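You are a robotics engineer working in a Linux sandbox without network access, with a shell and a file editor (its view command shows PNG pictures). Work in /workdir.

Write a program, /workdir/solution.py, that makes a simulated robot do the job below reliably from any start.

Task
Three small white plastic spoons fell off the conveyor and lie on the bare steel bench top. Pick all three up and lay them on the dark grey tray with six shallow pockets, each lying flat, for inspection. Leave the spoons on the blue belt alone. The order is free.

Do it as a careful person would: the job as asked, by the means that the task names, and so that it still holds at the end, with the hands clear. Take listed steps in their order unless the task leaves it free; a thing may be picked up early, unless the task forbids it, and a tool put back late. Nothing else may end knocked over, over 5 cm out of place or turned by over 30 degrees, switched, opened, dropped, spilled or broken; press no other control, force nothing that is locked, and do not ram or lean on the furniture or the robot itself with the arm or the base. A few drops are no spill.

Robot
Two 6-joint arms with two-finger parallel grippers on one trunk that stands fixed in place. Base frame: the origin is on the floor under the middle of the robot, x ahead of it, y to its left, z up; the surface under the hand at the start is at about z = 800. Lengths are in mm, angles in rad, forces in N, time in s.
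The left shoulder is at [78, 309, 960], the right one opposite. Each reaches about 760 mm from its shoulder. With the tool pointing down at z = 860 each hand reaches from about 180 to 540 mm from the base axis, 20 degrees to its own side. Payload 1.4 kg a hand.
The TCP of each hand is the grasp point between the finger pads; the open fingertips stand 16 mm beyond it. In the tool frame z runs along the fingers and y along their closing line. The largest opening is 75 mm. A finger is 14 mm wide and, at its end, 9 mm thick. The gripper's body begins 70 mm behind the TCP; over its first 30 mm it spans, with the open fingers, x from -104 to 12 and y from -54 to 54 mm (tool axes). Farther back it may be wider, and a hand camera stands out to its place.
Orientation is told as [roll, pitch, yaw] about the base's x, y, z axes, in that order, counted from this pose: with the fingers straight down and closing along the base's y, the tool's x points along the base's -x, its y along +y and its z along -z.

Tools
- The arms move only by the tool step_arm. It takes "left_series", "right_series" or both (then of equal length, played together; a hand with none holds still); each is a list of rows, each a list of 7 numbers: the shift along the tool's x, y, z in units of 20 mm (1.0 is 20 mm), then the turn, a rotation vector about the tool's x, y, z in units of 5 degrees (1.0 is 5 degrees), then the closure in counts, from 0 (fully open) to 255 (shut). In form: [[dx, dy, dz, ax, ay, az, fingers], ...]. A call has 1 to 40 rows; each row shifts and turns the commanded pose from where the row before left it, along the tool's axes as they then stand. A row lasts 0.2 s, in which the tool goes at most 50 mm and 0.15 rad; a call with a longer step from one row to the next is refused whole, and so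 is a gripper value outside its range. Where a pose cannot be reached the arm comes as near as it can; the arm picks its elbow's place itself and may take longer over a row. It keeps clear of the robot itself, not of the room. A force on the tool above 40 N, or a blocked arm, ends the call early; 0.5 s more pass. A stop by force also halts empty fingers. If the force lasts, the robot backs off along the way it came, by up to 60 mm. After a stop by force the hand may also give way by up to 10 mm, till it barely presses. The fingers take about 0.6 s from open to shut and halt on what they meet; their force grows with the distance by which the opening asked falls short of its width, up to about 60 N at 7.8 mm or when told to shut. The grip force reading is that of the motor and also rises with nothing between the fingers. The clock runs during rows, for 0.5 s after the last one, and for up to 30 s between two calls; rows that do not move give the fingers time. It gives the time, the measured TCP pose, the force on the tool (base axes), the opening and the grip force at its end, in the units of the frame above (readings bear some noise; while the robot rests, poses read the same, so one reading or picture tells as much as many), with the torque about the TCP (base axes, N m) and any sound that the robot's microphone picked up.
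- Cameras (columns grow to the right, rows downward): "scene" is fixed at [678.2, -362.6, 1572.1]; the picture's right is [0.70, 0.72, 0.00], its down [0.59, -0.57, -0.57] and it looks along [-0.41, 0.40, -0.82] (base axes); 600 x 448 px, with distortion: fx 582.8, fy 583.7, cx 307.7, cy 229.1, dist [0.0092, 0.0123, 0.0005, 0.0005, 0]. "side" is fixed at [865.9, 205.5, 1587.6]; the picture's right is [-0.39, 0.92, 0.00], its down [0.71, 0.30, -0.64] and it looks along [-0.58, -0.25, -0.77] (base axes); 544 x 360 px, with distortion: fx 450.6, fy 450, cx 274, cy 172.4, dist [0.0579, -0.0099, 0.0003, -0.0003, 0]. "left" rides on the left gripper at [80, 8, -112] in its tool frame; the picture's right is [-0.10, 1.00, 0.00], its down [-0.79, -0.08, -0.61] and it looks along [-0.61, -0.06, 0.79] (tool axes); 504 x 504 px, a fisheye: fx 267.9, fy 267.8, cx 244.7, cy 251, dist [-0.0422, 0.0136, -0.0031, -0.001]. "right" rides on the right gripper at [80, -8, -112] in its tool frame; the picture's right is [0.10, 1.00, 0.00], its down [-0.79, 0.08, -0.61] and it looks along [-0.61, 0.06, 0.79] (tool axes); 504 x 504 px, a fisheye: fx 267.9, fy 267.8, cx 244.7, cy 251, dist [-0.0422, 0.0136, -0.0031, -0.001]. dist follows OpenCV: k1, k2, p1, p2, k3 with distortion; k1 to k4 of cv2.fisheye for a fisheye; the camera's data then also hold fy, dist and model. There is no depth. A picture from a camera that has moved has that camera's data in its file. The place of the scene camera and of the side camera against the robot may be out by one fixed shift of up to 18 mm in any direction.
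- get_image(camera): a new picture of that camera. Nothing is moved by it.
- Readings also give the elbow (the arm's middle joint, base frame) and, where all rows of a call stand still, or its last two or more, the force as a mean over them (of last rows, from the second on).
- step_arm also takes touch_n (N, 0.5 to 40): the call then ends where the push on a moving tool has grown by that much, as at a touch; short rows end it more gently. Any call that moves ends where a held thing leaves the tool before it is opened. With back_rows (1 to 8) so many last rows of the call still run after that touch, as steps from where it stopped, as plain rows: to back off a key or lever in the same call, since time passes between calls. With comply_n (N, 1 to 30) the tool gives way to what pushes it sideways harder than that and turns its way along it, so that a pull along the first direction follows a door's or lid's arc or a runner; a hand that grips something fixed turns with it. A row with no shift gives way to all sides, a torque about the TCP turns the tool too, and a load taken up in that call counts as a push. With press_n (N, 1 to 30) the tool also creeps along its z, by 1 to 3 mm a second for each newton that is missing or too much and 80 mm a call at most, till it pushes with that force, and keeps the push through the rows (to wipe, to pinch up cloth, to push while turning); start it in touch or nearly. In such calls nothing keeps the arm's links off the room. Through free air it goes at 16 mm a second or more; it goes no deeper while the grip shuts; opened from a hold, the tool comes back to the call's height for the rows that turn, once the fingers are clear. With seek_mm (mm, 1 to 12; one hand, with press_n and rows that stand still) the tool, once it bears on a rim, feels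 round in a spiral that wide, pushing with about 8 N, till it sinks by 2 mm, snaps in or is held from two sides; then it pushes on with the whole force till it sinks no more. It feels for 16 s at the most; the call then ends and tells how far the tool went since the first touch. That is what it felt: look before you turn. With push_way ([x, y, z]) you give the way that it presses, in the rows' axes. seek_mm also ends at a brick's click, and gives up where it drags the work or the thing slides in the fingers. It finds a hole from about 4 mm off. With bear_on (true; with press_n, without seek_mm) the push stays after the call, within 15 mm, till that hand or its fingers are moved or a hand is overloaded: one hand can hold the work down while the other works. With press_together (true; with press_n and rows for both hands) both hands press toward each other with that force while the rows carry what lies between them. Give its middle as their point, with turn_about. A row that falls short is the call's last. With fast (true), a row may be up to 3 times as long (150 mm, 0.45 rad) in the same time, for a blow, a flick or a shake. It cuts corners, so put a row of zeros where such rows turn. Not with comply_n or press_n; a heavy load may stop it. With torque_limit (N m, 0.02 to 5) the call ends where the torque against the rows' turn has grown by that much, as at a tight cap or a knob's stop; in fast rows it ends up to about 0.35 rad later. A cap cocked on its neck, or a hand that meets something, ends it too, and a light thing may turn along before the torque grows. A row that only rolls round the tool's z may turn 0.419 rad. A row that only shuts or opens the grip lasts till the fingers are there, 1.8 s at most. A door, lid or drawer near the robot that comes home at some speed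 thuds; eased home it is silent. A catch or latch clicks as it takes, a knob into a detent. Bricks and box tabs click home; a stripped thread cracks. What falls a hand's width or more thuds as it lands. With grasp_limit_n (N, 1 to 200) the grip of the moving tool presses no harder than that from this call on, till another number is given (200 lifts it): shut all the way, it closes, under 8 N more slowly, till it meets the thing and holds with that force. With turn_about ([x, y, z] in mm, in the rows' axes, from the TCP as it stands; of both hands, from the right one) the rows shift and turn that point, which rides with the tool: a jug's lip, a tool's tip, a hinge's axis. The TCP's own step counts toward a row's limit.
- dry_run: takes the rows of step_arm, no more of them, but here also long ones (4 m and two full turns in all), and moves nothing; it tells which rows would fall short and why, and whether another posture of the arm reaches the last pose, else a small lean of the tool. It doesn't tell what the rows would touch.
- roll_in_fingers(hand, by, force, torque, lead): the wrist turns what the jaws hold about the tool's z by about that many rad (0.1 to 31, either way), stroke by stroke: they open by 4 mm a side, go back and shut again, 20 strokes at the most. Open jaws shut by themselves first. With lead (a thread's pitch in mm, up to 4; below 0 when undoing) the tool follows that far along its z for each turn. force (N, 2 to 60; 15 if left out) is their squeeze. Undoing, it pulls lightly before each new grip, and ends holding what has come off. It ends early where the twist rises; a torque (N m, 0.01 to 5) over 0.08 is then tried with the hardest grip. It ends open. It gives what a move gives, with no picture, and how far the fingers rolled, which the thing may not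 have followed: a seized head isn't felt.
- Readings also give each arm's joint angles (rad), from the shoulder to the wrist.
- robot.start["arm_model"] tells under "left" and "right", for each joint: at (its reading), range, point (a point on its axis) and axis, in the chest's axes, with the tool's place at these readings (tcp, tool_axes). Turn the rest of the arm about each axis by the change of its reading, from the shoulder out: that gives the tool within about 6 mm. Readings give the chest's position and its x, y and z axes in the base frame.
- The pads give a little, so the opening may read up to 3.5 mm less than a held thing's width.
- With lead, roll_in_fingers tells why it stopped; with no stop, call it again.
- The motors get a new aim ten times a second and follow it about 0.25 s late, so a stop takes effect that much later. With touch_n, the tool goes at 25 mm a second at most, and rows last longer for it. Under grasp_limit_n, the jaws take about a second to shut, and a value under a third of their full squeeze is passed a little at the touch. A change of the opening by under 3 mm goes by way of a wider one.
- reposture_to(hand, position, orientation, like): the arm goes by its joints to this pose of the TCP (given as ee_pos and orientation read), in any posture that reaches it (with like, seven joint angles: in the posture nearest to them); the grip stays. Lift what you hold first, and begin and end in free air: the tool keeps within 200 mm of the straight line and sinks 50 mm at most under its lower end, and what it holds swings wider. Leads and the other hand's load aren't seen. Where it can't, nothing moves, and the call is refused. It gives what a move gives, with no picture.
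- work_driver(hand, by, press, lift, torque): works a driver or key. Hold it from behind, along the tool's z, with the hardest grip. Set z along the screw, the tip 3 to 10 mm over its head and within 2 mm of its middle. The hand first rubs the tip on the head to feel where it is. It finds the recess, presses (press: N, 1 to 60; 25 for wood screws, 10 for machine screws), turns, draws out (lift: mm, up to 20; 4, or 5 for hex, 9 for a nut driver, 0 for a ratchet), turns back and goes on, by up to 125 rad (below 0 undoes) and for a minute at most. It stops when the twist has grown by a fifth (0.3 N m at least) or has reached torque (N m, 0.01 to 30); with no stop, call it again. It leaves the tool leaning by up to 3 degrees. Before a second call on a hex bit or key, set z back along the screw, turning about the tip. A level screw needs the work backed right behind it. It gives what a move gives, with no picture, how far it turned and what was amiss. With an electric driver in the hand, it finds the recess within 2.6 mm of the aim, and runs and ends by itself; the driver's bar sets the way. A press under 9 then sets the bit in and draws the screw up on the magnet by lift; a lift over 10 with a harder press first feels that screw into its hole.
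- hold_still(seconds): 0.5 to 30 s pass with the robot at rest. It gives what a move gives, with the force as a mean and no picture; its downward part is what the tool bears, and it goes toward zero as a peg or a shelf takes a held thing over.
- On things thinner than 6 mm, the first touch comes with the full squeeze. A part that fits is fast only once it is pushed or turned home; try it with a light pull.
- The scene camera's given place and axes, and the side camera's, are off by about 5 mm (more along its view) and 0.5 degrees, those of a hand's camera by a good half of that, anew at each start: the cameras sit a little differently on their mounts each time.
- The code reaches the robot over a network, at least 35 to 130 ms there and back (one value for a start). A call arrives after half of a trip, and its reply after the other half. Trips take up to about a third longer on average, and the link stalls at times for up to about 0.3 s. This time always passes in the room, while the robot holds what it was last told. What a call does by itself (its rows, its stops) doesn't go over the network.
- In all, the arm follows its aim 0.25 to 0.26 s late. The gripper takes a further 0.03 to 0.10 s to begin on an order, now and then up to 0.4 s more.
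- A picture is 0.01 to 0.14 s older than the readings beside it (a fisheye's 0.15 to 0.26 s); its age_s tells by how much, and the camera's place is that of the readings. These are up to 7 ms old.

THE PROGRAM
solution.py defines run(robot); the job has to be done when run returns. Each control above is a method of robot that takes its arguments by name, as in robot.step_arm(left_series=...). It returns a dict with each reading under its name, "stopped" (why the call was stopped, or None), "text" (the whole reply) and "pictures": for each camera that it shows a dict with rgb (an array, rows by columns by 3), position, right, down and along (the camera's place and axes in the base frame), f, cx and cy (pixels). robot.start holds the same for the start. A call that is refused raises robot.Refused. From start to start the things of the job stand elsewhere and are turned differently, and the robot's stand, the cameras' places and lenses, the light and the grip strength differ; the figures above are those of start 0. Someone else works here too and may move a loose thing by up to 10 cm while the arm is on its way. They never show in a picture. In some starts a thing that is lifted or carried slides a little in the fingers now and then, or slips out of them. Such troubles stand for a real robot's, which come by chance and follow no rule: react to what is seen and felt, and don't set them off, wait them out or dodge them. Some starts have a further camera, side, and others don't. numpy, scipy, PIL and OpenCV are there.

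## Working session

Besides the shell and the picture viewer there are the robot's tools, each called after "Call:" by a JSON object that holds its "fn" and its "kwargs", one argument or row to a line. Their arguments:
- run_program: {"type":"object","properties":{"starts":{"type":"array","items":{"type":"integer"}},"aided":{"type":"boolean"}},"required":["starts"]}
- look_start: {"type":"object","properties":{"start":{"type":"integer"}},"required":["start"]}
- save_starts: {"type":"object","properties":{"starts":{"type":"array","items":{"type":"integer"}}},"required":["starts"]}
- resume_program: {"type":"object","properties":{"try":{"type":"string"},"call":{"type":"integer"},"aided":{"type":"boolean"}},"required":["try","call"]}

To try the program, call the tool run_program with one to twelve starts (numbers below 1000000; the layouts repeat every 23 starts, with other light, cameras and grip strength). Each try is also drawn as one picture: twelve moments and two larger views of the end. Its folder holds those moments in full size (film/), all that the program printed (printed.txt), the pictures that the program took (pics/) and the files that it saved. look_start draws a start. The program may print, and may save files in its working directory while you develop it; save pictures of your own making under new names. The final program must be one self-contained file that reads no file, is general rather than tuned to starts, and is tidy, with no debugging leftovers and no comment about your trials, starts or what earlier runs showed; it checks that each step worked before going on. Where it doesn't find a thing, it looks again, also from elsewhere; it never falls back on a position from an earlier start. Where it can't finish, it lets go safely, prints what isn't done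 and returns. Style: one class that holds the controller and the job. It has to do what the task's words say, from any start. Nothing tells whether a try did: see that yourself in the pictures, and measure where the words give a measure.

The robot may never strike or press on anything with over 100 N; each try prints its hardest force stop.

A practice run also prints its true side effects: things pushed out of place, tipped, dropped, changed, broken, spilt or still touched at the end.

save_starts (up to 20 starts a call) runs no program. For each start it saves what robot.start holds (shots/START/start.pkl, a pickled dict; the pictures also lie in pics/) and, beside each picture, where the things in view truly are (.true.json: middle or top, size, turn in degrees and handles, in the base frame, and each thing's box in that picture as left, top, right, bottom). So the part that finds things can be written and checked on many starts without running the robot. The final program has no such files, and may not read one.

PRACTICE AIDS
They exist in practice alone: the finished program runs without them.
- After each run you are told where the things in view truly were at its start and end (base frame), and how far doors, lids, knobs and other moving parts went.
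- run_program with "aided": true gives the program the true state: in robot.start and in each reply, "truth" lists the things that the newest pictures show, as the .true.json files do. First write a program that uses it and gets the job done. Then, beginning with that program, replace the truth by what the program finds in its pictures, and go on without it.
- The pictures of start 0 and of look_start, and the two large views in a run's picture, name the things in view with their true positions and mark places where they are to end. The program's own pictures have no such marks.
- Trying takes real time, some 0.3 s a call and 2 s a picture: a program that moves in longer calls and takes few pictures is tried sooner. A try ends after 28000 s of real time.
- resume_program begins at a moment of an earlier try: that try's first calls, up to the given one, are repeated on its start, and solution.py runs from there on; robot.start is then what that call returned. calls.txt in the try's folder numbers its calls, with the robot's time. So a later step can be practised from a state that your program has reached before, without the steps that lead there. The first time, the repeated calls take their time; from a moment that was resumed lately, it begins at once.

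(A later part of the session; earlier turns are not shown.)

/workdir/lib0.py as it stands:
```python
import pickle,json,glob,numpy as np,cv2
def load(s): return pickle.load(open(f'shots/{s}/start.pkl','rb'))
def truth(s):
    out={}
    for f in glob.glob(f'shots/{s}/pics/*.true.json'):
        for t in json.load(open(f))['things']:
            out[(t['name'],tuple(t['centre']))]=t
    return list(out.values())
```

```bash
cd /workdir && cat src/d_job.py
```

```text
# ---------------------------------------------------------------- the job

class SpoonJob:
    """Finds the tray and the spoons with the hand cameras, and moves the spoons one at a time."""

    def __init__(self, robot):
        self.robot, self.reading = robot, robot.start
        self.arms = {hand: SimpleNamespace(
            chain=arm_chain(robot.start, hand),
            errors=np.zeros(9),       # six joint offsets and a shift, learnt from views of the tray
            mount=np.eye(4),          # the camera's true place on the hand against its given one,
            shifts=[],                # and the single measurements of it
            direction=np.zeros(6),    # the way each joint moved last
            opening=OPENING, span=0.0, parked=False) for hand in HANDS}
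        self.sightings = []           # views in which the tray was measured
        self.tray = None              # pose of the middle of the tray's top
        self.checked = False          # whether the next two lists tell how the tray stands now
        self.seated = []              # pockets in which a spoon lies flat
        self.blocked = []             # pockets that anything lies in or over
        self.loose = []               # spoons that still have to be moved

    # ------------------------------------------------------------ where the hands are

    def joints(self, hand):
        return np.array(self.reading[f"{hand}_joint angles"])[self.arms[hand].chain.used]

    def read_pose(self, hand):
        rotation = Rotation.from_euler("xyz", self.reading[f"{hand}_orientation"]).as_matrix()
        return pose(rotation @ TOOL_DOWN, self.reading[f"{hand}_ee_pos"])

    def correction(self, hand, joints):
        """Takes a pose as it is read at these joint angles to where it truly is."""
        chain, errors = self.arms[hand].chain, self.arms[hand].errors
        return pose(position=errors[6:]) @ forward(chain, joints + errors[:6])[0] @ inverse(forward(chain, joints)[0])

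    def tool(self, hand):
        return self.correction(hand, self.joints(hand)) @ self.read_pose(hand)

    def joints_for(self, hand, tool):
        """The joint readings at which the tool truly has this pose, and whether it is in easy reach."""
        arm = self.arms[hand]
        joints, miss = solve_arm(arm.chain, pose(position=-arm.errors[6:]) @ tool)
        joints = joints - arm.errors[:6]
        spare = np.minimum(joints - arm.chain.limits[:, 0], arm.chain.limits[:, 1] - joints)
        return joints, miss < 1 and spare.min() > 0.06 and spare[ELBOW] > 0.18

    def width(self, hand):
        return self.reading[f"{hand}_grip_width"]

    def holding(self, hand):
        arm = self.arms[hand]
        return arm.opening == 0 and -5 < self.width(hand) - arm.span < 3

    # ------------------------------------------------------------ moving

    def play(self, hand, rows, **limits):
        """Play rows with the fingers as they were last told; True unless the call was stopped."""
        closure = round(255 * (1 - self.arms[hand].opening / FULL_OPENING))
        for first in range(0, len(rows), 40):
            series = [row + [closure] for row in rows[first:first + 40]]
            self.reading = self.robot.step_arm(**{f"{hand}_series": series}, **limits)
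            if self.reading["stopped"]:
                return False
        return True

    def set_fingers(self, hand, opening):
        self.arms[hand].opening = opening
        for _ in range(4):
            before = self.width(hand)
            self.play(hand, [[0.0] * 6] * 3, grasp_limit_n=GRIP_FORCE)
            if abs(self.width(hand) - opening) < 1.5 or abs(self.width(hand) - before) < 0.5:
                break

    def drive(self, hand, change, pace=30.0, **limits):
        """Change the joint angles along a straight path of the tool, allowing for the joints' friction."""
        arm, joints = self.arms[hand], self.joints(hand)
        direction = np.where(abs(change) > 0.0015, np.sign(change), arm.direction)
        first = forward(arm.chain, joints + FRICTION * arm.direction)[0]
        last = forward(arm.chain, joints + change + FRICTION * direction)[0]
        done = self.play(hand, rows_between(first, last, pace), **limits)
        arm.direction, arm.parked = direction * done, False
        return done

    def go(self, hand, tool, pace=30.0, **limits):
        """Move straight to a pose; False if something holds the hand up or it loses its load."""
        for _ in range(3):
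            before = self.tool(hand)
            done = self.drive(hand, self.joints_for(hand, tool)[0] - self.joints(hand), pace, **limits)
            if np.linalg.norm(difference(tool, self.tool(hand))[:3]) < 8:
                return True
            if not done and (not limits or np.linalg.norm(difference(before, self.tool(hand))[:3]) < 2):
                return False     # a guarded move that still gets on was only stopped by friction
        return done

    def trim(self, hand, error):
        """Take out a small pose error without the shoulder, which sticks too much for that."""
        slope = forward(self.arms[hand].chain, self.joints(hand))[1] * POSE_WEIGHTS[:, None]
        slope[:, SHOULDER] = 0
        change = np.linalg.solve(slope.T @ slope + 20 * np.eye(6), slope.T @ (error * POSE_WEIGHTS))
        return self.drive(hand, change, pace=6.0)

    def settle(self, hand, tool, tolerance):
        """Come down gently to a pose near the work and stand within tolerance of it."""
        if np.linalg.norm(difference(tool, self.tool(hand))[:3]) > 10:
            if not self.go(hand, raised(tool, 4), pace=5.0, touch_n=GUARD_FORCE):
                return False
        for _ in range(6):
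            error = difference(tool, self.tool(hand))
            if np.linalg.norm(error[:3] * (1, 1, 0.7)) < tolerance and abs(error[5]) < 0.03:
                break
            if not self.trim(hand, error):
                return False
        return True

    def rise(self, hand, z):
        """Lift the TCP straight up to z, if it is lower."""
        tool = self.tool(hand)
        if tool[2, 3] < z - 6:
            self.go(hand, raised(tool, z - tool[2, 3]), pace=15.0)

    def travel(self, hand, tool, height=LOOK_HEIGHT):
        """Go to a pose with the fingertips at least height over the bench, the other hand out of the way."""
        self.park(OTHER[hand])
        self.rise(hand, BENCH_Z + TIP + height)
        return self.go(hand, tool)

    def park(self, hand):
        if not self.arms[hand].parked:
            self.rise(hand, BENCH_Z + TIP + 80)
            self.go(hand, pose(TOOL_DOWN, np.array(PARK) * (1, SIDE[hand], 1)), pace=40.0)
            self.arms[hand].parked = True

    def touch_down(self, hand, tool):
        """Lower the fingers in short steps till they rest on something; gives how far over the pose that is."""
        heights = []
        for _ in range(20):
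            error = difference(tool, self.tool(hand))
            heights.append(-error[2])
            if heights[-1] < -9 or (len(heights) > 2 and heights[-3] - heights[-1] < 0.7):
                break
            error[2] = -max(1.5, min(4.0, heights[-1] - 2))
            self.trim(hand, error)
        self.trim(hand, np.array([0, 0, 0.5, 0, 0, 0]))
        return heights[-1]

    # ------------------------------------------------------------ looking

    def look(self, hand):
        """A picture from a hand at rest.  The first ones also tell where the camera sits against the fingers."""
        for _ in range(6):
            before = self.read_pose(hand)
            self.reading = self.robot.hold_still(seconds=0.5)
            if np.linalg.norm(difference(before, self.read_pose(hand)) * POSE_WEIGHTS) < 0.6:
                break
        arm, view = self.arms[hand], make_view(self.robot.get_image(camera=hand)["pictures"][hand])
        view.hand, view.joints, view.given = hand, self.joints(hand), view.pose
        tool = inverse(view.given) @ self.read_pose(hand)
        if len(arm.shifts) < 7 and arm.opening == OPENING:
            fitted = fit_fingers(view, tool, self.width(hand))
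            if fitted is not None:
                arm.shifts.append((tool - fitted)[:3, 3])
                arm.mount = pose(position=np.median(arm.shifts, 0))
        hide_gripper(view, inverse(arm.mount) @ tool, self.width(hand))
        return self.located(view)

    def located(self, view):
        view.pose = self.correction(view.hand, view.joints) @ view.given @ self.arms[view.hand].mount
        return view

    def measure_tray(self, view, search=True):
        """Fit the tray where it was, or else wherever it is in the view, and learn from it."""
        fit = self.tray is not None and fit_tray(view, self.tray)
        if not fit and search:
            fit = find_tray(view, SEARCH_AREA)
        if not fit:
            return False
        view.tray = fit
        if fit.quality > 0.8 and fit.edges > 100:
            self.sightings.append(view)
            self.calibrate()
        seen = self.located(view).pose @ fit.frame
        yaw = heading(seen)
        if self.tray is not None:
            yaw = heading(self.tray) + wrap(yaw - heading(self.tray), math.pi)
        self.tray = flat_pose(*seen[:3, 3], yaw)
        return True

    def calibrate(self):
        """Find the arms' errors from the tray being level, of known height, and mostly where it was before."""
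        spread = np.tile(ARM_ERRORS, 2)
        for outlier in (30, 15, 8, 4, 3, 3):
            errors = np.concatenate([self.arms[hand].errors for hand in HANDS])
            terms, earlier = [], []
            for view in self.sightings:
                arm, column = self.arms[view.hand], 9 * HANDS.index(view.hand)
                tool, jacobian = forward(arm.chain, view.joints + arm.errors[:6])
                tray = self.located(view).pose @ view.tray.frame
                slope = np.zeros((6, 18))
                slope[:, column:column + 6] = jacobian
                slope[:3, column:column + 6] += np.cross(jacobian[3:].T, tray[:3, 3] - tool[:3, 3]).T
                slope[:3, column + 6:column + 9] = np.eye(3)
                state = np.r_[tray[:3, 3] - (0, 0, TRAY_Z), -tray[1, 2], tray[0, 2], heading(tray)]
                far = max(np.linalg.norm(view.tray.frame[:3, 3]) / 220, 1)
                noise = np.array([1.5, 1.5, far, 0.006, 0.006, 0.01]) * far
                terms.append((state[2:5] / noise[2:5], slope[2:5] / noise[2:5, None]))
                for other_state, other_slope, other_noise in earlier[-3:]:
                    change, both = state - other_state, 1.5 * np.hypot(noise, other_noise)
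                    change[5] = wrap(change[5], math.pi)
                    terms.append(((change / both)[[0, 1, 5]], ((slope - other_slope) / both[:, None])[[0, 1, 5]]))
                earlier.append((state, slope, noise))
            normal, gradient = np.diag(spread ** -2), errors / spread ** 2
            for miss, slope in terms:
                weight = 1 / (1 + miss @ miss / outlier ** 2) ** 2
                normal, gradient = normal + weight * slope.T @ slope, gradient + weight * slope.T @ miss
            for hand, values in zip(HANDS, np.split(errors - np.linalg.solve(normal, gradient), 2)):
                self.arms[hand].errors = values

    def view_of(self, hand, point, distance, swing=0.0):
        """A picture that shows a point from this distance, clear of the fingers; None if out of reach."""
        base = self.arms[hand].chain.points[0]
        yaw = math.atan2(point[1] - base[1], point[0] - base[0]) + swing * SIDE[hand]
        sight = np.array([80.0, 0, -112]) + distance * np.array([-0.17, 0, 0.985])
        for lean in np.radians([0, 10, 20, 30, 40]):
            rotation = turn((0, 0, yaw)) @ turn((0, -lean, 0)) @ TOOL_DOWN
            tool = pose(rotation, (point[0], point[1], BENCH_Z) - rotation @ sight)
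            if self.joints_for(hand, tool)[1]:
                self.travel(hand, tool, 80)
                return self.look(hand)
        return None

    def note_spoons(self, view, centre, radius):
        """Bring the list of loose spoons on the bench up to date round a point."""
        area = [(max(low, at - radius), min(high, at + radius)) for (low, high), at in zip(SEARCH_AREA, centre)]
        for spoon in self.loose:
            inside = all(low < at < high for (low, high), at in zip(area, spoon.pose[:2, 3]))
            near = np.linalg.norm(spoon.pose[:3, 3] - view.pose[:3, 3]) < 240
            if inside and near and not spoon.on_tray and in_sight(view, apply(spoon.pose, SPOON_OUTLINE)):
                spoon.score = 0.0
        for score, place in find_spoons(view, area, BENCH_Z + RIM_HEIGHT):
            if score > SPOON_SCORE and not self.over_tray(place):
                self.note_spoon(score, place, on_tray=False)
        self.loose = [spoon for spoon in self.loose if spoon.score > 0]

    def note_spoon(self, score, place, on_tray):
        spoon = next((spoon for spoon in self.loose if gap(spoon.pose, place) < 24), None)
        if spoon is None:
            spoon = SimpleNamespace(score=0.0, tries=0)
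            self.loose.append(spoon)
        if score > spoon.score - 0.05:
            spoon.pose, spoon.on_tray = place, on_tray
        spoon.score = max(score, spoon.score)

    def forget(self, spoon):
        self.loose = [other for other in self.loose if other is not spoon]

    def look_round(self, hand, point, distance=280):
        """Search the bench round a point, with this hand or else with the other."""
        view = self.view_of(hand, point, distance) or self.view_of(OTHER[hand], point, distance)
        if view:
            self.note_spoons(view, point, 0.6 * distance)

    def over_tray(self, place, margin=0.0):
        if self.tray is None:
            return False
        return bool((abs((inverse(self.tray) @ place)[:2, 3]) < np.array(TRAY_SIZE) / 2 + margin).all())

    def survey(self, swing):
        """Look over the bench and the tray with both hands."""
        views = []
        for hand in HANDS:
            for x, y in SURVEY_POINTS:
                view = self.view_of(hand, (x, y * SIDE[hand]), 270, swing)
                if view:
                    self.measure_tray(view)
                    views.append((view, (x, y * SIDE[hand])))
            for turned in (swing + 0.8, swing - 0.5):
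                view = self.tray is not None and self.view_of(hand, self.tray[:2, 3], 230, turned)
                if view:
                    self.measure_tray(view)
        for view, point in views:
            self.note_spoons(self.located(view), point, 190)

    def inspect_tray(self, hand):
        """See which pockets hold a spoon that lies flat, and whether one lies askew; False without a full view."""
        for looker, swing in ((hand, 0.0), (hand, 0.0), (hand, 0.6), (OTHER[hand], 0.0)):
            view = self.tray is not None and self.view_of(looker, self.tray[:2, 3], 240, swing)
            if view and self.measure_tray(view) and in_sight(view, apply(self.tray, np.c_[POCKETS * (1.8, 1.3), [0] * 6])):
                break
        else:
            return False
        self.seated, self.blocked = [], []
        for spoon in self.loose:
            spoon.score *= not self.over_tray(spoon.pose)
        for score, place in find_spoons(view, [(at - 100, at + 100) for at in self.tray[:2, 3]], self.tray[2, 3] - 0.5):
            shade = sample(view.grey, pixels(view, apply(place, SPOON_OUTLINE[:3] / 2))).min()
            if score < SPOON_SCORE or not self.over_tray(place) or shade < (view.tray.dark + view.tray.bright) / 2:
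                continue
            outline = apply(inverse(self.tray) @ place, SPOON_OUTLINE)
            beyond = (abs(outline[:, None, :2] - POCKETS) - np.array(POCKET_SIZE) / 2).max(2)
            self.blocked += np.flatnonzero(beyond.min(0) < 0).tolist()
            if beyond.max(0).min() < 1.2:
                self.seated.append(int(beyond.max(0).argmin()))
            else:
                self.note_spoon(*match_spoon(view, raised(place, 4), 5), on_tray=True)
        self.loose = [spoon for spoon in self.loose if spoon.score > 0]
        return True

    # ------------------------------------------------------------ planning

    def pocket(self, index):
        """Pose of the middle of a pocket, at the height of the rim of a spoon that lies on the ribs."""
        return self.tray @ flat_pose(*POCKETS[index], RIM_HEIGHT, 0)

    def strain(self, hand, place, lean):
        """How awkward it is for a hand to work at a place with this lean; infinite if it cannot."""
        for height in (0, LOOK_HEIGHT):
            joints, reached = self.joints_for(hand, tool_over(place, lean, height))
            if not reached:
                return math.inf
        return 2 * max(joints[ELBOW] - 2.5, 0) + 0.15 * joints[WRIST_ROLL] ** 2

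    def best_pocket(self, hand, lean):
        """The easiest free pocket for a hand, as (strain, pocket, turn of the hand against the tray)."""
        options = []
        for index in set(range(len(POCKETS))) - set(self.blocked):
            for turned in (0, math.pi):
                hides_tray = POCKETS[index, 0] * math.cos(turned) < 0
                strain = self.strain(hand, self.pocket(index) @ flat_pose(0, 0, 0, turned), lean)
                options.append((strain + 0.15 * hides_tray, index, turned))
        return min(options, default=(math.inf, None, 0))

    def crowded(self, spoon, place, opening):
        """Whether a finger that comes down at this place would land on the tray's edge or on another spoon."""
        feet = [place @ flat_pose(x, side * (opening / 2 + y), 0, 0) for side in (-1, 1) for x in (-8, 8) for y in (0, 9)]
        if not spoon.on_tray and any(self.over_tray(foot, 1.5) for foot in feet):
            return True
        return any(np.linalg.norm((inverse(other.pose) @ foot)[:2, 3] / (BOWL[0] + 6, BOWL[1] + 2)) < 1
                   for other in self.loose if other is not spoon for foot in feet)

    def grips(self, spoon, pockets):
        """The ways to take a spoon, best first.  One taken by its ends, or out of reach of the pockets, is relayed."""
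        grips = []
        for skew, opening, extra in GRIPS:
            if grips and not spoon.tries and grips[0].cost < extra:
                break
            for hand, turned in itertools.product(HANDS, (skew, skew + math.pi)):
                place = spoon.pose @ flat_pose(0, 0, 0, turned)
                if opening > OPENING:
                    place = spoon.pose @ flat_pose(-STUB / 2, 0, 0, turned)
                if self.crowded(spoon, place, opening):
                    continue
                onward = {lean: pockets[hand, lean] if opening <= OPENING else math.inf for lean in LEANS}
                cost, lean = min((3 * lean + min(onward[lean], RELAY_COST) + self.strain(hand, place, lean), lean)
                                 for lean in LEANS)
                if cost < math.inf:
                    grips.append(SimpleNamespace(
                        cost=cost + extra, spoon=spoon, hand=hand, lean=lean, opening=opening,
                        offset=inverse(spoon.pose) @ place, relay=onward[lean] > RELAY_COST))
            grips.sort(key=lambda grip: grip.cost)
        return grips

    def plan(self, surveys):
        """A grip on that one of the likeliest spoons which leaves the least choice; None if none is worth a try."""
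        least = SURE_SCORE - 0.02 * (surveys - 1)
        worth = [spoon for spoon in self.loose if spoon.score > least and spoon.tries < 3 + 2 * surveys]
        pockets = {(hand, lean): self.best_pocket(hand, lean)[0] for hand in HANDS for lean in LEANS}
        choices = []
        for spoon in sorted(worth, key=lambda spoon: 0.05 * spoon.tries - spoon.score):
            grips = len(choices) < SPOONS - len(self.seated) and self.grips(spoon, pockets)
            if grips:
                choices.append(grips[spoon.tries // 2 % len(grips)])
        return max(choices, key=lambda grip: min(grip.cost, 2.5) - 3 * grip.spoon.tries, default=None)

    def free_spot(self, hand, lean):
        """A clear place in the middle of the bench, within reach of both hands."""
        for x, y in sorted(RELAY_SPOTS, key=lambda spot: math.dist(spot, RELAY_SPOTS[0])):
            place = flat_pose(x, y, BENCH_Z + RIM_HEIGHT, 0)
            if (not self.over_tray(place, 50) and all(gap(place, spoon.pose) > 75 for spoon in self.loose)
                    and self.strain(hand, place, lean) < math.inf):
                return place
        return None

    # ------------------------------------------------------------ picking and laying

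    def find_again(self, hand, spoon, reach):
        """Measure a spoon that lies just under the fingers; False if it is not there."""
        score, place = match_spoon(self.look(hand), spoon.pose, reach, reach / 25)
        if score > CLOSE_SCORE:
            spoon.pose = place
        return score > CLOSE_SCORE

    def straddle(self, grip):
        """Set the open fingers down on either side of the spoon, checking it at each height."""
        hand, spoon = grip.hand, grip.spoon

        def aim(height):
            return tool_over(spoon.pose @ grip.offset, grip.lean, height)

        planned = spoon.pose
        spoon.tries += 1
        if self.arms[hand].opening != grip.opening:
            self.set_fingers(hand, grip.opening)
        if not self.travel(hand, aim(LOOK_HEIGHT)):
            return False
        if not spoon.on_tray:
            self.note_spoons(self.look(hand), spoon.pose[:2, 3], 50)
            if spoon.score == 0 or abs(wrap(heading(spoon.pose) - heading(planned))) > 0.4:
                return False
        for _ in range(5):
            if not (self.settle(hand, aim(AIM_HEIGHT), 1.5) and self.find_again(hand, spoon, 9)):
                return False
            if gap(aim(0), self.tool(hand)) < 3.5:
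                height = self.touch_down(hand, aim(0))
                if not spoon.on_tray:      # the touch tells the bench's height better than the joints do
                    spoon.pose = raised(spoon.pose, height)
                if abs(spoon.pose[2, 3] - planned[2, 3]) > 9 or not self.find_again(hand, spoon, 7):
                    return False
                if gap(aim(0), self.tool(hand)) < 3.5:
                    return True
        return False

    def pick(self, grip):
        """Take a spoon; gives its pose in the tool's axes, or None."""
        hand, spoon = grip.hand, grip.spoon
        if not self.straddle(grip):
            return None
        self.set_fingers(hand, 0)
        self.arms[hand].span = 2 * BOWL[1] if grip.opening <= OPENING else 2 * BOWL[0] + STUB
        if not self.holding(hand):
            self.set_fingers(hand, grip.opening)
            return None
        self.forget(spoon)
        tool = self.tool(hand)
        centred = apply(tool, (inverse(tool) @ spoon.pose)[:3, 3] * (1, 0, 1))
        return inverse(tool) @ flat_pose(*centred, heading(tool) + math.pi * (grip.offset[0, 0] < 0))

    def put_down(self, hand, place, lean):
        """Set the held spoon down on the bench and let go."""
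        if self.travel(hand, tool_over(place, lean, CARRY_HEIGHT), CARRY_HEIGHT) and self.holding(hand):
            if self.settle(hand, tool_over(place, lean, AIM_HEIGHT), 2.0):
                self.touch_down(hand, tool_over(place, lean))
        self.set_fingers(hand, self.arms[hand].span + 12)

    def lay(self, hand, lean, held):
        """Carry the held spoon to a free pocket and let it go just over the ribs; False if that did not work."""
        chosen_at, low = None, False

        def aim(height):
            place = self.pocket(index) @ flat_pose(0, 0, height, turned + math.pi * (held[0, 0] > 0))
            return place @ flat_pose(STUB / 2, 0, 0, 0)

        for _ in range(10):
            if chosen_at is None or gap(chosen_at, self.tray) > 10:
                strain, index, turned = self.best_pocket(hand, lean)
                if strain == math.inf:
                    return False
                chosen_at, low = self.tray, False
                moved = self.travel(hand, aim(CARRY_HEIGHT - TRAY_HEIGHT) @ inverse(held), CARRY_HEIGHT)
            else:
                moved, low = self.settle(hand, aim(RELEASE_HEIGHT) @ inverse(held), 0.9), True
            view = self.look(hand)
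            if not self.holding(hand):
                return False
            score, place = match_spoon(view, self.tool(hand) @ held, 8, 0.3)
            if score > SURE_SCORE:
                held = inverse(self.tool(hand)) @ place
            if not self.measure_tray(view):
                view, chosen_at = self.view_of(hand, self.tray[:2, 3], 260), None
                if not (view and self.measure_tray(view)):
                    return False
                continue
            miss = inverse(aim(RELEASE_HEIGHT)) @ self.tool(hand) @ held
            if low and (abs(miss[:3, 3]) < RELEASE_TOLERANCE).all() and abs(heading(miss)) < 0.07:
                self.set_fingers(hand, OPENING)
                return True
            if not moved:
                chosen_at = None
        return False

    def transfer(self, grip):
        """Move one spoon on its way, and look at what has come of it."""
        hand, source = grip.hand, grip.spoon.pose
        held = self.pick(grip)
        if held is None:
            self.look_round(hand, source[:2, 3])
            if not grip.spoon.on_tray:
                return
        elif grip.relay or not self.lay(hand, grip.lean, held):
            if self.holding(hand):
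                spot = self.free_spot(hand, grip.lean)
                self.put_down(hand, grip.spoon.pose @ grip.offset if spot is None else spot, grip.lean)
            point = self.tool(hand)[:2, 3]
            self.rise(hand, BENCH_Z + TIP + LOOK_HEIGHT)
            self.set_fingers(hand, OPENING)
            self.look_round(hand, point)
        self.checked = self.inspect_tray(hand)

    def finished(self):
        return self.checked and len(self.seated) >= SPOONS

    def work(self):
        surveys = 0
        for _ in range(ROUNDS):
            if self.finished():
                return
            grip = self.plan(surveys) if self.checked else None
            clues = [spoon for spoon in self.loose if not spoon.tries and not spoon.on_tray]
            if grip:
                self.transfer(grip)
            elif self.checked and clues:
                clue = max(clues, key=lambda spoon: spoon.score)
                clue.tries += 1
                self.look_round(HANDS[int(clue.pose[1, 3] < 0)], clue.pose[:2, 3], 225)
            elif surveys < len(SURVEY_TURNS):
                self.survey(SURVEY_TURNS[surveys])
                self.checked = self.inspect_tray(HANDS[-1])
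                surveys += 1
            else:
                return

    def run(self):
        try:
            self.work()
        except self.robot.Refused as refusal:
            print(f"The robot refused a move: {refusal}")
        for hand in HANDS:
            if self.holding(hand):
                self.touch_down(hand, raised(self.tool(hand), BENCH_Z + TIP - self.tool(hand)[2, 3]))
                self.set_fingers(hand, self.arms[hand].span + 12)
            self.park(hand)
        if self.finished():
            print("Done: all three spoons lie flat in pockets of the tray.")
        elif self.tray is None:
            print("Not done: the tray was not found.")
        else:
            print(f"Not done: only {len(self.seated)} of {SPOONS} spoons were seen lying flat in pockets of the tray.")


def run(robot):
    SpoonJob(robot).run()
```

```bash
cd /workdir && cat src/z_dev.py; echo ------; cat harness_slide.py; echo ------; cat harness_drop.py; echo -----; cat tr.sh tr2.sh
```

```text
# ======== development tail: logging only
import pickle, time, functools
np.set_printoptions(precision=2, suppress=True, linewidth=200)
_LOG = []
_JOB = []
class _Proxy:
    def __init__(s, r): s._r = r; s.start = r.start; s.Refused = r.Refused; s.n = 0; _LOG.append(('start', r.start))
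    def __getattr__(s, name):
        f = getattr(s._r, name)
        def g(**k):
            o = f(**k); s.n += 1
            _LOG.append((name, {a: b for a, b in o.items() if a != 'text'}))
            if o.get('stopped'): print('   STOP', s.n, o['stopped'][:150])
            if 'sound' in o.get('text', '') or 'thud' in o.get('text', ''): print('   SOUND', s.n, [l for l in o['text'].split('\n') if 'sound' in l or 'thud' in l])
            return o
        return g
def _p(m): return '(%.1f %.1f %.1f %.0f)' % (*m[:3, 3], math.degrees(heading(m)))
def _wrap(name, show):
    if not hasattr(SpoonJob, name): return
    f = getattr(SpoonJob, name)
    def g(self, *a, **k):
        n = self.robot.n; t = time.process_time()
        o = f(self, *a, **k)
        try: txt = show(self, o, *a, **k)
        except Exception as e: txt = 'ERR %r' % e
        if txt: print('[%d-%d t%.0f cpu%.1f] %s %s' % (n, self.robot.n, self.reading['clock'], time.process_time() - t, name, txt))
        return o
    setattr(SpoonJob, name, g)
def _loose(j): return ' '.join('%s%.2f/%d%s' % (_p(s.pose), s.score, s.tries, 'T' * s.on_tray) for s in j.loose)
def _err(j, h, tool): e = difference(tool, j.tool(h)); return '%s %s deg' % (e[:3].round(1), np.degrees(e[3:]).round(1))
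_wrap('measure_tray', lambda j, o, v, *a, **k: '%s %s' % (v.hand, 'q%.2f n%d d%.0f %s tilt %s' % (v.tray.quality, v.tray.edges, np.linalg.norm(v.tray.frame[:3, 3]), _p(j.tray), np.degrees((v.pose @ v.tray.frame)[:2, 2]).round(1)) if o else 'none'))
_wrap('survey', lambda j, o, *a: _loose(j) + ''.join('\n     %s %s %s mount %s' % (h, np.degrees(j.arms[h].errors[:6]).round(1), j.arms[h].errors[6:].round(1), j.arms[h].mount[:3, 3].round(1)) for h in HANDS))
_wrap('note_spoons', lambda j, o, *a, **k: _loose(j))
_wrap('inspect_tray', lambda j, o, *a: '%s seated %s blocked %s %s' % (o, j.seated, j.blocked, _loose(j)))
_wrap('plan', lambda j, o, *a: o and '%s %s turned %.0f lean %.0f open %.0f cost %.2f%s' % (o.hand, _p(o.spoon.pose), math.degrees(heading(o.offset)), math.degrees(o.lean), o.opening, o.cost, ' RELAY' * bool(o.relay)) or 'none')
_wrap('go', lambda j, o, h, t, *a, **k: '' if o else 'FAILED %s %s %s' % (h, _p(t), _err(j, h, t)))
_wrap('settle', lambda j, o, h, t, *a, **k: _err(j, h, t) + ' F %s' % j.reading[h + '_ft_force'])
_wrap('touch_down', lambda j, o, h, t, *a, **k: 'h %.1f ' % o + _err(j, h, t) + ' F %s' % j.reading[h + '_ft_force'])
_wrap('set_fingers', lambda j, o, h, w: '%s %s -> %s f %s at %s' % (h, w, j.reading[h + '_grip_width'], j.reading[h + '_grasp_force'], _p(j.tool(h))))
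_wrap('pick', lambda j, o, *a: 'none' if o is None else str(o if isinstance(o, bool) else o[:3, 3].round(1)))
_wrap('lay', lambda j, o, *a: str(o))
_match = match_spoon
def match_spoon(view, guess, *a, **k):
    o = _match(view, guess, *a, **k)
    if a or k: print('     match %.2f %s moved %s' % (o[0], _p(o[1]), _p(inverse(guess) @ o[1])))
    return o
_look = SpoonJob.look
def _look2(self, hand, *a, **k):
    v = _look(self, hand, *a, **k); _LOG.append(('view', dict(n=self.robot.n, hand=hand, pose=v.pose, tool=self.tool(hand), tray=self.tray, mount=self.arms[hand].mount))); return v
SpoonJob.look = _look2
_run = run
def run(robot):
    import io, contextlib, traceback
    out = io.StringIO()
    try:
        with contextlib.redirect_stdout(out): _run(_Proxy(robot))
    finally:
        pickle.dump(_LOG, open('log.pkl', 'wb')); open('trace.txt', 'w').write(out.getvalue()); print(out.getvalue().strip().split('\n')[-1])
------


# ======== practice harness: slide spoons with the shut fingertips
def _true_spoons(j):
    out = {}
    for cam in ('scene', 'left', 'right'):
        for x in j.robot.get_image(camera=cam).get('truth', []):
            if x['name'] == 'plastic spoon' and x['centre'][2] < 830 and x['centre'][0] < 610: out[tuple(x['centre'])] = (x['centre'], x['yaw'], x['tilt'])
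    return list(out.values())
def _work(j):
    j.survey(0.0); j.checked = j.inspect_tray('right')
    spoon = min((s for s in j.loose if s.score > 0.55), key=lambda s: math.dist(s.pose[:2, 3], (330, -220)))
    hand = 'right'
    for k, (lean, press, dx, dy, dyaw) in enumerate(((0, 3, 0, -30, 0), (0, 1.5, 30, 0, 0), (0, 3, 0, 30, 0.5), (0, 0, -30, 0, -0.5), (0.44, 3, 0, -30, 0), (0.44, 3, 30, 0, 0), (0.44, 3, -30, 0, 0.5), (0.44, 0, 0, 30, 0))):
        off = min((flat_pose(0, 0, 0, t) for t in (0, math.pi)), key=lambda o: j.strain(hand, spoon.pose @ o, lean))
        aim = lambda h: tool_over(spoon.pose @ off, lean, h)
        j.set_fingers(hand, OPENING)
        j.travel(hand, aim(LOOK_HEIGHT)); j.note_spoons(j.look(hand), spoon.pose[:2, 3], 50)
        spoon = min(j.loose, key=lambda s: gap(s.pose, spoon.pose))
        j.settle(hand, aim(AIM_HEIGHT + 5), 1.5); j.find_again(hand, spoon, 9)
        near = lambda: min(_true_spoons(j), key=lambda x: math.dist(x[0][:2], spoon.pose[:2, 3]))
        a = near()
        j.set_fingers(hand, 0)
        h = j.touch_down(hand, aim(RIM_HEIGHT))
        t0 = j.tool(hand)
        goal = pose(turn((0, 0, dyaw)) @ t0[:3, :3], t0[:3, 3] + (dx, dy, -3 * (press == 0)))
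        kw = dict(press_n=press) if press else {}
        j.drive(hand, j.joints_for(hand, goal)[0] - j.joints(hand), pace=4.0, **kw)
        t1 = j.tool(hand); F = j.reading[hand + '_ft_force']
        j.rise(hand, 880); j.set_fingers(hand, OPENING)
        spoon.pose = pose(position=(dx, dy, 0)) @ spoon.pose @ flat_pose(0, 0, 0, dyaw)
        b = near()
        print('SLIDE', (lean, press, dx, dy, dyaw), 'touch %.1f' % h, 'tool moved', (t1 - t0)[:3, 3].round(1), 'F', F, 'spoon moved', np.subtract(b[0], a[0]), 'yaw', b[1] - a[1], 'tilt', b[2])
SpoonJob.work = _work
SpoonJob.holding = lambda j, h: False
------


# ======== practice harness: drop spoons on purpose and photograph what results
def _true_spoons(j):
    out = {}
    for cam in ('scene', 'left', 'right'):
        t = j.robot.get_image(camera=cam).get('truth', [])
        for x in t:
            if x['name'] == 'plastic spoon' and x['centre'][2] < 830 and x['centre'][0] < 610: out[tuple(x['centre'])] = x
        tr = [x for x in t if x['name'] == 'sample tray']
        if tr: j._truetray = tr[0]
    return list(out.values())
def _work(j):
    rng = np.random.default_rng(int(abs(j.reading['right_ee_pos'][0] * 1000 + j.reading['left_ee_pos'][1] * 10)))
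    j.survey(0.0); j.checked = j.inspect_tray('right')
    for k in range(3):
        j.loose = [s for s in j.loose if s.score > 0.5 and not s.on_tray and not getattr(s, 'used', 0)]
        j.seated = []
        grip = j.plan(1)
        if not grip: break
        hand = grip.hand
        before = {tuple(x['centre']) for x in _true_spoons(j)}
        held = j.pick(grip)
        if held is None: continue
        mode = ('high', 'edge', 'edge')[k]
        yaw = heading(j.tool(hand))
        for _ in range(200):
            if mode == 'high':
                p = j.free_spot(hand, grip.lean)[:3, 3]; h = 70; lean = math.radians(35)
            else:
                ax = rng.integers(2); q = rng.uniform(-1, 1, 2) * np.array(TRAY_SIZE) / 2; q[ax] = rng.choice([-1, 1]) * (TRAY_SIZE[ax] / 2 + rng.uniform(-8, 12))
                p = apply(j.tray, (*q, 0)); h = 35; lean = grip.lean
            yaw = rng.uniform(-1, 1)
            place = flat_pose(p[0], p[1], BENCH_Z + RIM_HEIGHT, yaw)
            if j.strain(hand, place, lean) < math.inf: break
        j.travel(hand, tool_over(place, lean, h), 35)
        j.set_fingers(hand, OPENING)
        j.rise(hand, 900)
        j.inspect_tray(hand)
        new = [x for x in _true_spoons(j) if tuple(x['centre']) not in before]
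        print('DROP', mode, new)
        if not new: continue
        x = min(new, key=lambda x: math.dist(x['centre'][:2], p[:2]))
        off = j.tray[:2, 3] - j._truetray['centre'][:2]
        c = np.array(x['centre'][:2]) + off
        for sw in (0, 0.8, -0.6): j.view_of(hand, c, 225, sw)
        for tn in (0, math.pi / 2, math.pi, -math.pi / 2):
            place = flat_pose(*c, BENCH_Z + RIM_HEIGHT, math.radians(x['yaw']) + tn)
            for lean in LEANS:
                if j.strain(hand, place, lean) < 1.0:
                    j.travel(hand, tool_over(place, lean, 55)); j.look(hand)
                    j.settle(hand, tool_over(place, lean, 24), 1.5); j.look(hand)
                    break
        j.rise(hand, 900)
        for s in j.loose: s.used = gap(s.pose, place) < 40 or getattr(s, 'used', 0)
SpoonJob.work = _work
-----
#!/bin/bash
# brief trace of runs
for d in "$@"; do echo "== $d"; grep -E "plan |STOP|SOUND|FAILED|pick none|lay False|inspect_tray|tray (left|right) none|one:|survey" runs/$d/trace.txt | sed -E 's/ cpu[0-9.]+//; s/ 805.5//g; s/; the commanded pose.*//' | cut -c1-${W:-170}; done
#!/bin/bash
# trace of one run between two call numbers
sed -E 's/ cpu[0-9.]+//; s/ 805.5//g; s/; the commanded pose.*//' runs/$1/trace.txt | awk -v a=$2 -v b=$3 '{ if (match($0,/^\[[0-9]+-[0-9]+/)) { split(substr($0,2,RLENGTH-1),p,"-"); cur=p[2]+0 } if (cur>=a && cur<=b) print }' | grep -v ${X:-note_spoons} | cut -c1-${W:-150}
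```

View /workdir/start0/pics/000_scene.png

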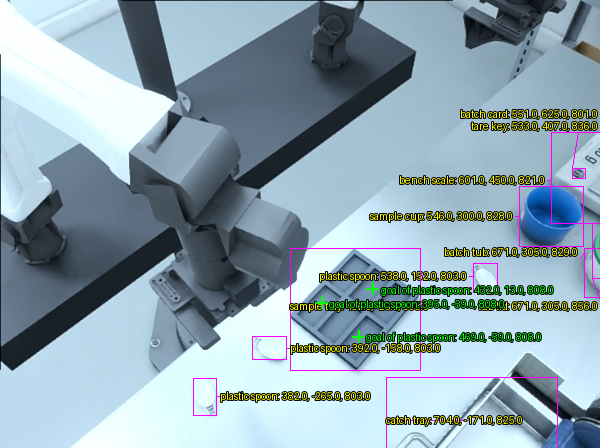

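```bash
cd /workdir && cat layouts.txt | cut -c1-220 | head -60; ls runs | tr '\n' ' '; cat t31.py; cat dev.py
```

```text
0 ['scene', 'right', 'left', 'side'] [286.0, 434.0, 965.7] [340.5, -196.8, 967.1] [-0.0, 0.0, 960.1] [ 678.2 -362.6 1572.1] (448, 600, 3)
     batch card [551.0, 625.0, 801.0] [127.0, 76.0, 2.0] -86.0 0
     batch tub [671.0, 305.0, 829.0] [98.0, 98.0, 57.0] -90.0 0
     bench scale [601.0, 450.0, 821.0] [140.0, 190.0, 42.0] -90.0 0
     catch tray [704.0, -171.0, 825.0] [370.0, 201.0, 50.0] -90.0 0
     plastic spoon [538.0, 152.0, 803.0] [52.0, 26.0, 6.0] -21.0 0
     plastic spoon [382.0, -265.0, 803.0] [52.0, 26.0, 6.0] 163.0 0
     plastic spoon [392.0, -158.0, 803.0] [52.0, 26.0, 6.0] 15.0 0
     sample cup [546.0, 300.0, 828.0] [84.0, 82.0, 55.0] -90.0 0
     sample tray [432.0, -23.0, 805.0] [152.0, 124.0, 11.0] -85.0 0
     scrap cup [625.0, -485.0, 828.0] [84.0, 82.0, 55.0] -90.0 0
     tub lid [671.0, 305.0, 856.0] [106.0, 106.0, 10.0] -90.0 0
1 ['scene', 'right', 'left', 'side'] [321.8, 86.0, 968.6] [303.9, -135.6, 967.7] [-0.0, -0.0, 959.9] [ 646.  -355.8 1485.3] (448, 600, 3)
     batch tub [685.0, 305.0, 829.0] [98.0, 98.0, 57.0] -90.0 0
     catch tray [654.0, -171.0, 825.0] [370.0, 201.0, 50.0] -90.0 0
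     plastic spoon [303.0, 42.0, 803.0] [52.0, 26.0, 6.0] -76.0 0
     plastic spoon [402.0, -186.0, 803.0] [52.0, 26.0, 6.0] 151.0 0
     plastic spoon [294.0, -184.0, 803.0] [52.0, 26.0, 6.0] 162.0 0
     sample cup [560.0, 300.0, 828.0] [84.0, 82.0, 55.0] -90.0 0
     sample tray [457.0, 80.0, 805.0] [152.0, 124.0, 11.0] 174.0 0
     tub lid [685.0, 305.0, 856.0] [106.0, 106.0, 10.0] -90.0 0
2 ['scene', 'right', 'left', 'side'] [305.0, 132.4, 1005.6] [245.1, -115.4, 1022.6] [0.0, 0.0, 960.2] [ 476.2  580.4 1316.7] (448, 600, 3)
     catch tray [604.0, -121.0, 825.0] [370.0, 201.0, 50.0] -90.0 0
     plastic spoon [426.0, 174.0, 803.0] [52.0, 26.0, 6.0] -16.0 0
     plastic spoon [466.0, -157.0, 803.0] [52.0, 26.0, 6.0] -73.0 0
     plastic spoon [342.0, -206.0, 803.0] [52.0, 26.0, 6.0] -46.0 0
     sample cup [535.0, 350.0, 828.0] [84.0, 82.0, 55.0] -90.0 0
     sample tray [404.0, 67.0, 805.0] [152.0, 124.0, 11.0] 170.0 0
     tub lid [660.0, 355.0, 856.0] [106.0, 106.0, 10.0] -90.0 0
3 ['scene', 'right', 'left', 'side'] [273.2, 5.4, 968.7] [331.2, -298.7, 966.9] [0.0, -0.0, 960.0] [  82.  -693.6 1369.7] (448, 600, 3)
     batch tub [565.0, 305.0, 829.0] [98.0, 98.0, 57.0] -90.0 0
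     catch tray [604.0, -171.0, 825.0] [370.0, 201.0, 50.0] -90.0 0
     inspection dish [645.0, -475.0, 808.0] [135.0, 110.0, 16.0] -90.0 0
     plastic spoon [272.0, 61.0, 803.0] [52.0, 26.0, 6.0] -67.0 0
     plastic spoon [333.0, -265.0, 803.0] [52.0, 26.0, 6.0] -106.0 0
     plastic spoon [262.0, -317.0, 803.0] [52.0, 26.0, 6.0] 1.0 0
     sample cup [440.0, 300.0, 828.0] [84.0, 82.0, 55.0] -90.0 0
     sample tray [331.0, -84.0, 805.0] [152.0, 124.0, 11.0] -173.0 0
     scorched spoon [614.0, -506.0, 807.0] [52.0, 26.0, 6.0] 86.0 0
     scrap cup [525.0, -485.0, 828.0] [84.0, 82.0, 55.0] -90.0 0
     tub lid [565.0, 305.0, 856.0] [106.0, 106.0, 10.0] -90.0 0
4 ['scene', 'right', 'left', 'side'] [272.1, -9.3, 969.6] [314.5, -301.2, 967.1] [0.0, -0.1, 960.1] [ 703.9 -333.5 1483.1] (448, 600, 3)
     catch tray [604.0, -171.0, 825.0] [370.0, 201.0, 50.0] -90.0 0
     inspection dish [645.0, -475.0, 808.0] [135.0, 110.0, 16.0] -90.0 0
     plastic spoon [244.0, 74.0, 803.0] [52.0, 26.0, 6.0] 175.0 0
     plastic spoon [392.0, -174.0, 803.0] [52.0, 26.0, 6.0] 179.0 0
     plastic spoon [353.0, -318.0, 803.0] [52.0, 26.0, 6.0] 174.0 0
     plastic spoon [717.0, -159.0, 903.0] [52.0, 26.0, 6.0] -125.0 180
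     sample cup [496.0, 300.0, 828.0] [84.0, 82.0, 55.0] -90.0 0
     sample tray [275.0, -75.0, 805.0] [152.0, 124.0, 11.0] 179.0 0
     scorched spoon [614.0, -506.0, 807.0] [52.0, 26.0, 6.0] 86.0 0
     scrap cup [525.0, -485.0, 828.0] [84.0, 82.0, 55.0] -90.0 0
5 ['scene', 'right', 'left', 'side'] [246.8, 481.7, 965.8] [314.1, -110.8, 990.1] [0.0, 0.0, 960.1] [ 969.1  268.  1377.3] (448, 600, 3)
     batch card [501.0, 725.0, 801.0] [127.0, 76.0, 2.0] -86.0 0
     batch tub [621.0, 405.0, 829.0] [98.0, 98.0, 57.0] -90.0 0
     bench scale [551.0, 550.0, 821.0] [140.0, 190.0, 42.0] -90.0 0
     catch tray [654.0, -71.0, 825.0] [370.0, 201.0, 50.0] -90.0 0
     plastic spoon [470.0, 235.0, 803.0] [52.0, 26.0, 6.0] 178.0 0
     plastic spoon [301.0, 5.0, 803.0] [52.0, 26.0, 6.0] 135.0 0
     plastic spoon [428.0, -97.0, 803.0] [52.0, 26.0, 6.0] 40.0 0
003_start0 004_start1 004_start16 004_start2 004_start20 004_start4 004_start5 004_start7 004_start9 005_start2 005_start20 006_start0 006_start20 006_start9 007_start9 008_start0 008_start1 008_start16 008_start2 008_start5 008_start8 009_start0 009_start16 009_start3 009_start5 009_start6 009_start8 010_start1 010_start10 010_start11 010_start12 010_start2 010_start4 010_start7 010_start9 011_start13 011_start14 011_start15 011_start17 011_start18 011_start19 011_start21 011_start22 012_start17 013_start14 013_start19 exec(open('dev.py').read())
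import json
BODY=np.array([(x,y,z) for x in (-104,-70,-35,12) for y in (-54,54) for z in (-70,-100)],float)
for n in range(23):
    T={}
    for f in glob.glob(f'shots/{n}/pics/*.true.json'):
        J=json.load(open(f)); J=J if isinstance(J,list) else J.get('things',J)
        for x in J: T[(x['name'],tuple(x['centre']))]=x
    T=list(T.values())
    c=[x for x in T if x['name']=='catch tray']
    if c: cx,cy=c[0]['centre'][:2]
    else:
        s=[x for x in T if x['name']=='scrap cup']
        if not s: print(n,'?'); continue
        cx,cy=s[0]['centre'][0]+79,s[0]['centre'][1]+314
    wall=cx-55; out=[]
    tr=[x for x in T if x['name']=='sample tray'][0]; TP=flat_pose(*tr['centre'][:2],816,math.radians(tr['yaw']))
    pk=apply(TP,np.c_[POCKETS,np.zeros(6)])
    for x in T:
        if x['name']=='plastic spoon' and x['centre'][2]<810:
            P=flat_pose(*x['centre'][:2],805.5,math.radians(x['yaw']))@flat_pose(5,0,0,0)
            if abs(P[1,3]-cy)>260 or wall-P[0,3]>135: continue
            Q=P if math.cos(heading(P))>0 else P@flat_pose(0,0,0,math.pi)
            cl=[]
            for lean in LEANS:
                B=apply(tool_over(Q,lean),BODY); cl.append(round(np.maximum(wall-B[:,0],B[:,2]-930).min()))
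            out.append(f"spoon {P[:2,3].round()} yaw {math.degrees(heading(Q)):.0f} d {wall-P[0,3]:.0f} clear {cl}")
    print(n,'wall',wall,cy,'pockets d',np.sort(wall-pk[:,0]).round().astype(int),*out)
import glob,pickle,time,sys,os
exec(''.join(open(f).read() for f in sorted(glob.glob('src/[a-c]_*.py'))))
from scipy.optimize import least_squares
from geo import shots,sheet
from lib0 import load,truth
def toolpose(read,h): return pose(Rotation.from_euler('xyz',read[h+'_orientation']).as_matrix()@TOOL_DOWN,read[h+'_ee_pos'])
def startshots(n):
    d=load(n); d['truth']=truth(n)
    return [dict(tag='start',cam=c,pic=p,read=d,truth=d['truth'],start=d,run=f'shots/{n}') for c,p in d['pictures'].items()]
def viewof(s,margin=6):
    v=make_view(s['pic'])
    if s['cam'] in HANDS: hide_gripper(v,inverse(v.pose)@toolpose(s['read'],s['cam']),s['read'][s['cam']+'_grip_width'])
    return v
def calibrated(run):
    """shots of a run with hand cameras corrected through the joint model, in the true frame"""
    S=shots(run); F=pickle.load(open('fits.pkl','rb')); out=[]
    for h in HANDS:
        O=[f for f in F if f['run']==run and f['cam']==h and f['q']>.88 and f['n']>150]
        ch=arm_chain(S[0]['start'],h); tr=[t for t in S[0]['start']['truth'] if t['name']=='sample tray'][0]
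        T0=flat_pose(*tr['centre'][:2],811,math.radians(tr['yaw']))
        def cor(x,read,P):
            q=np.array(read[h+'_joint angles'])[ch.used]
            return nudge([*x[6:9],0,0,0])@forward(ch,q+x[:6])[0]@inverse(forward(ch,q)[0])@P
        def errs(x):
            o_=[]
            for o in O:
                W=cor(x,o['read'],o['pose'])@o['frame']
                if W[:3,0]@T0[:3,0]<0: W=W@flat_pose(0,0,0,math.pi)
                o_.append(np.r_[W[:3,3]-T0[:3,3],np.degrees(turn_vector(W[:3,:3]@T0[:3,:3].T))]/[1,1,1,.3,.3,.4])
            return np.ravel(o_)
        sp=np.r_[.015,.02,.02,.05,.04,.05,5,5,5]
        x=least_squares(lambda x:np.r_[errs(x),x/sp],np.zeros(9),x_scale=sp,loss='soft_l1',f_scale=1.5).x if O else np.zeros(9)
        for s in S:
            if s['cam']==h:
                s['view']=viewof(s); s['view'].pose=cor(x,s['read'],s['view'].pose)
    for s in S:
        if 'view' not in s: s['view']=viewof(s)
    return S
def patch(v,P,z,size=(70,44),res=.25,img=None):
    a,b=np.meshgrid(np.arange(-size[0]/2,size[0]/2,res),np.arange(-size[1]/2,size[1]/2,res))
    X=apply(P,np.stack([a,b,a*0],-1)); X[...,2]=z
    uv=pixels(v,X).astype(np.float32); return cv2.remap(v.grey if img is None else img,uv,None,cv2.INTER_CUBIC)
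def logviews(run):
    """views of a job run, by call number, posed as the program had them"""
    L=pickle.load(open(run+'/log.pkl','rb')); out={}; last=L[0][1]
    for i,(t,o) in enumerate(L):
        if 'left_ee_pos' in o: last=o
        if t=='view':
            g=L[i-1][1]; p=g['pictures'][o['hand']]; v=make_view(p); v.rgb=p['rgb']
            hide_gripper(v,inverse(o['mount'])@inverse(v.pose)@toolpose(last,o['hand']),last[o['hand']+'_grip_width'])
            v.given=v.pose; v.pose=o['pose']; v.hand=o['hand']; v.tooltrue=o['tool']; v.tray0=o['tray']; v.truth=g.get('truth'); v.read=last; v.n=o['n']; v.run=run
            out[o['n']]=v
    return out
def remount(V):
    """true tool pose in the camera's axes per hand, from the finger outline"""
    out={}
    for h in HANDS:
        F=[]
        for k,v in V.items():
            if v.hand==h and v.read[h+'_grip_width']>35 and len(F)<6:
                T=inverse(v.given)@toolpose(v.read,h); f=fit_fingers(v,T,v.read[h+'_grip_width'])
                if f is not None: F.append(f)
        if F: out[h]=pose(F[0][:3,:3],np.median([f[:3,3] for f in F],0))
    return out
```

```bash
cd /workdir && cat runs/*/trace.txt | grep STOP | sed -E 's/STOP [0-9]+//; s/[0-9.]+/N/g' | sort | uniq -c | sort -rn | head; grep -n "RELAY_SPOTS" -A1 src_v2/a_head.py; grep -h "plan " runs/0{09,10}*/trace.txt | sed -E 's/.*plan //; s/ 805.5//' | awk '{print}' | grep -E "lean (14|20|25|30)|RELAY" ; grep -h DROP runs/011*/trace.txt | sed -E "s/'name': 'plastic spoon', //; s/'size'[^]]*\], //; s/'box[^]]*\]//" | cut -c1-140
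```

```text
      5     stopped in row N (left hand): the held thing left the tool; the commanded pose is now the measured one
      4     stopped in row N (right hand): the held thing left the tool; the commanded pose is now the measured one
      2     stopped in row N (right hand): the force on the tool passed its limit at N N (the readings are from after the stop); the commanded pose is now the me
      1     stopped in row N (right hand): the force on the tool changed by as much as was asked; the commanded pose now lies on the row's line, as far along as t
      1     stopped in row N (right hand): the arm was blocked (hand on something outside); the commanded pose is now the measured one
72:RELAY_SPOTS = [(x, y) for x in (370, 430) for y in (0, 40, -40, 80, -80, 120, -120, 160, -160, 200, -200)]
73-SPOON_SCORE = 0.30         # the least score at which a find may be a spoon
left (557.8 152.0 -21) turned -0 lean 14 open 40 cost 0.98
left (529.6 226.1 16) turned 0 lean 25 open 40 cost 1.59
right (396.8 -184.1 151) turned 180 lean 14 open 40 cost 1.07
left (287.8 -183.0 161) turned 180 lean 20 open 40 cost 1.13
right (364.7 -207.7 -45) turned -0 lean 14 open 40 cost 1.01
DROP edge [{'centre': [276.0, 100.0, 814.0], 'yaw': 45.0, 'tilt': 2, 'foot_top_z': [810.0, 818.0]}]
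DROP high [{'centre': [383.0, -158.0, 803.0], 'yaw': -172.0, 'tilt': 0, 'foot_top_z': [800.0, 806.0]}]
DROP edge [{'centre': [323.0, 70.0, 803.0], 'yaw': -136.0, 'tilt': 0, 'foot_top_z': [800.0, 806.0]}]
DROP high [{'centre': [440.0, -159.0, 803.0], 'yaw': -2.0, 'tilt': 0, 'foot_top_z': [800.0, 806.0]}]
DROP edge [{'centre': [360.0, 45.0, 814.0], 'yaw': 50.0, 'tilt': 0, 'foot_top_z': [811.0, 817.0]}]
DROP edge [{'centre': [265.0, -11.0, 814.0], 'yaw': -157.0, 'tilt': 0, 'foot_top_z': [811.0, 817.0]}]
DROP edge [{'centre': [426.0, 20.0, 803.0], 'yaw': 138.0, 'tilt': 0, 'foot_top_z': [800.0, 806.0]}]
DROP high [{'centre': [499.0, 104.0, 803.0], 'yaw': 22.0, 'tilt': 180, 'foot_top_z': [800.0, 806.0]}]
DROP edge [{'centre': [419.0, -41.0, 812.0], 'yaw': 173.0, 'tilt': 164, 'foot_top_z': [804.0, 819.0]}]
DROP high [{'centre': [389.0, -123.0, 803.0], 'yaw': 23.0, 'tilt': 0, 'foot_top_z': [800.0, 806.0]}]
DROP edge [{'centre': [305.0, 41.0, 803.0], 'yaw': -102.0, 'tilt': 0, 'foot_top_z': [800.0, 806.0]}]
DROP edge [{'centre': [354.0, 139.0, 814.0], 'yaw': 44.0, 'tilt': 0, 'foot_top_z': [811.0, 817.0]}]
DROP edge [{'centre': [352.0, -142.0, 803.0], 'yaw': 178.0, 'tilt': 0, 'foot_top_z': [800.0, 806.0]}]
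DROP edge [{'centre': [180.0, -59.0, 49.0], 'yaw': 16.0, 'tilt': 0, 'foot_top_z': [46.0, 52.0]}]
DROP high [{'centre': [448.0, -50.0, 803.0], 'yaw': 127.0, 'tilt': 0, 'foot_top_z': [800.0, 806.0]}]
DROP edge [{'centre': [405.0, 38.0, 803.0], 'yaw': 119.0, 'tilt': 180, 'foot_top_z': [800.0, 806.0]}]
DROP edge [{'centre': [377.0, -34.0, 803.0], 'yaw': -109.0, 'tilt': 0, 'foot_top_z': [800.0, 806.0]}]
```

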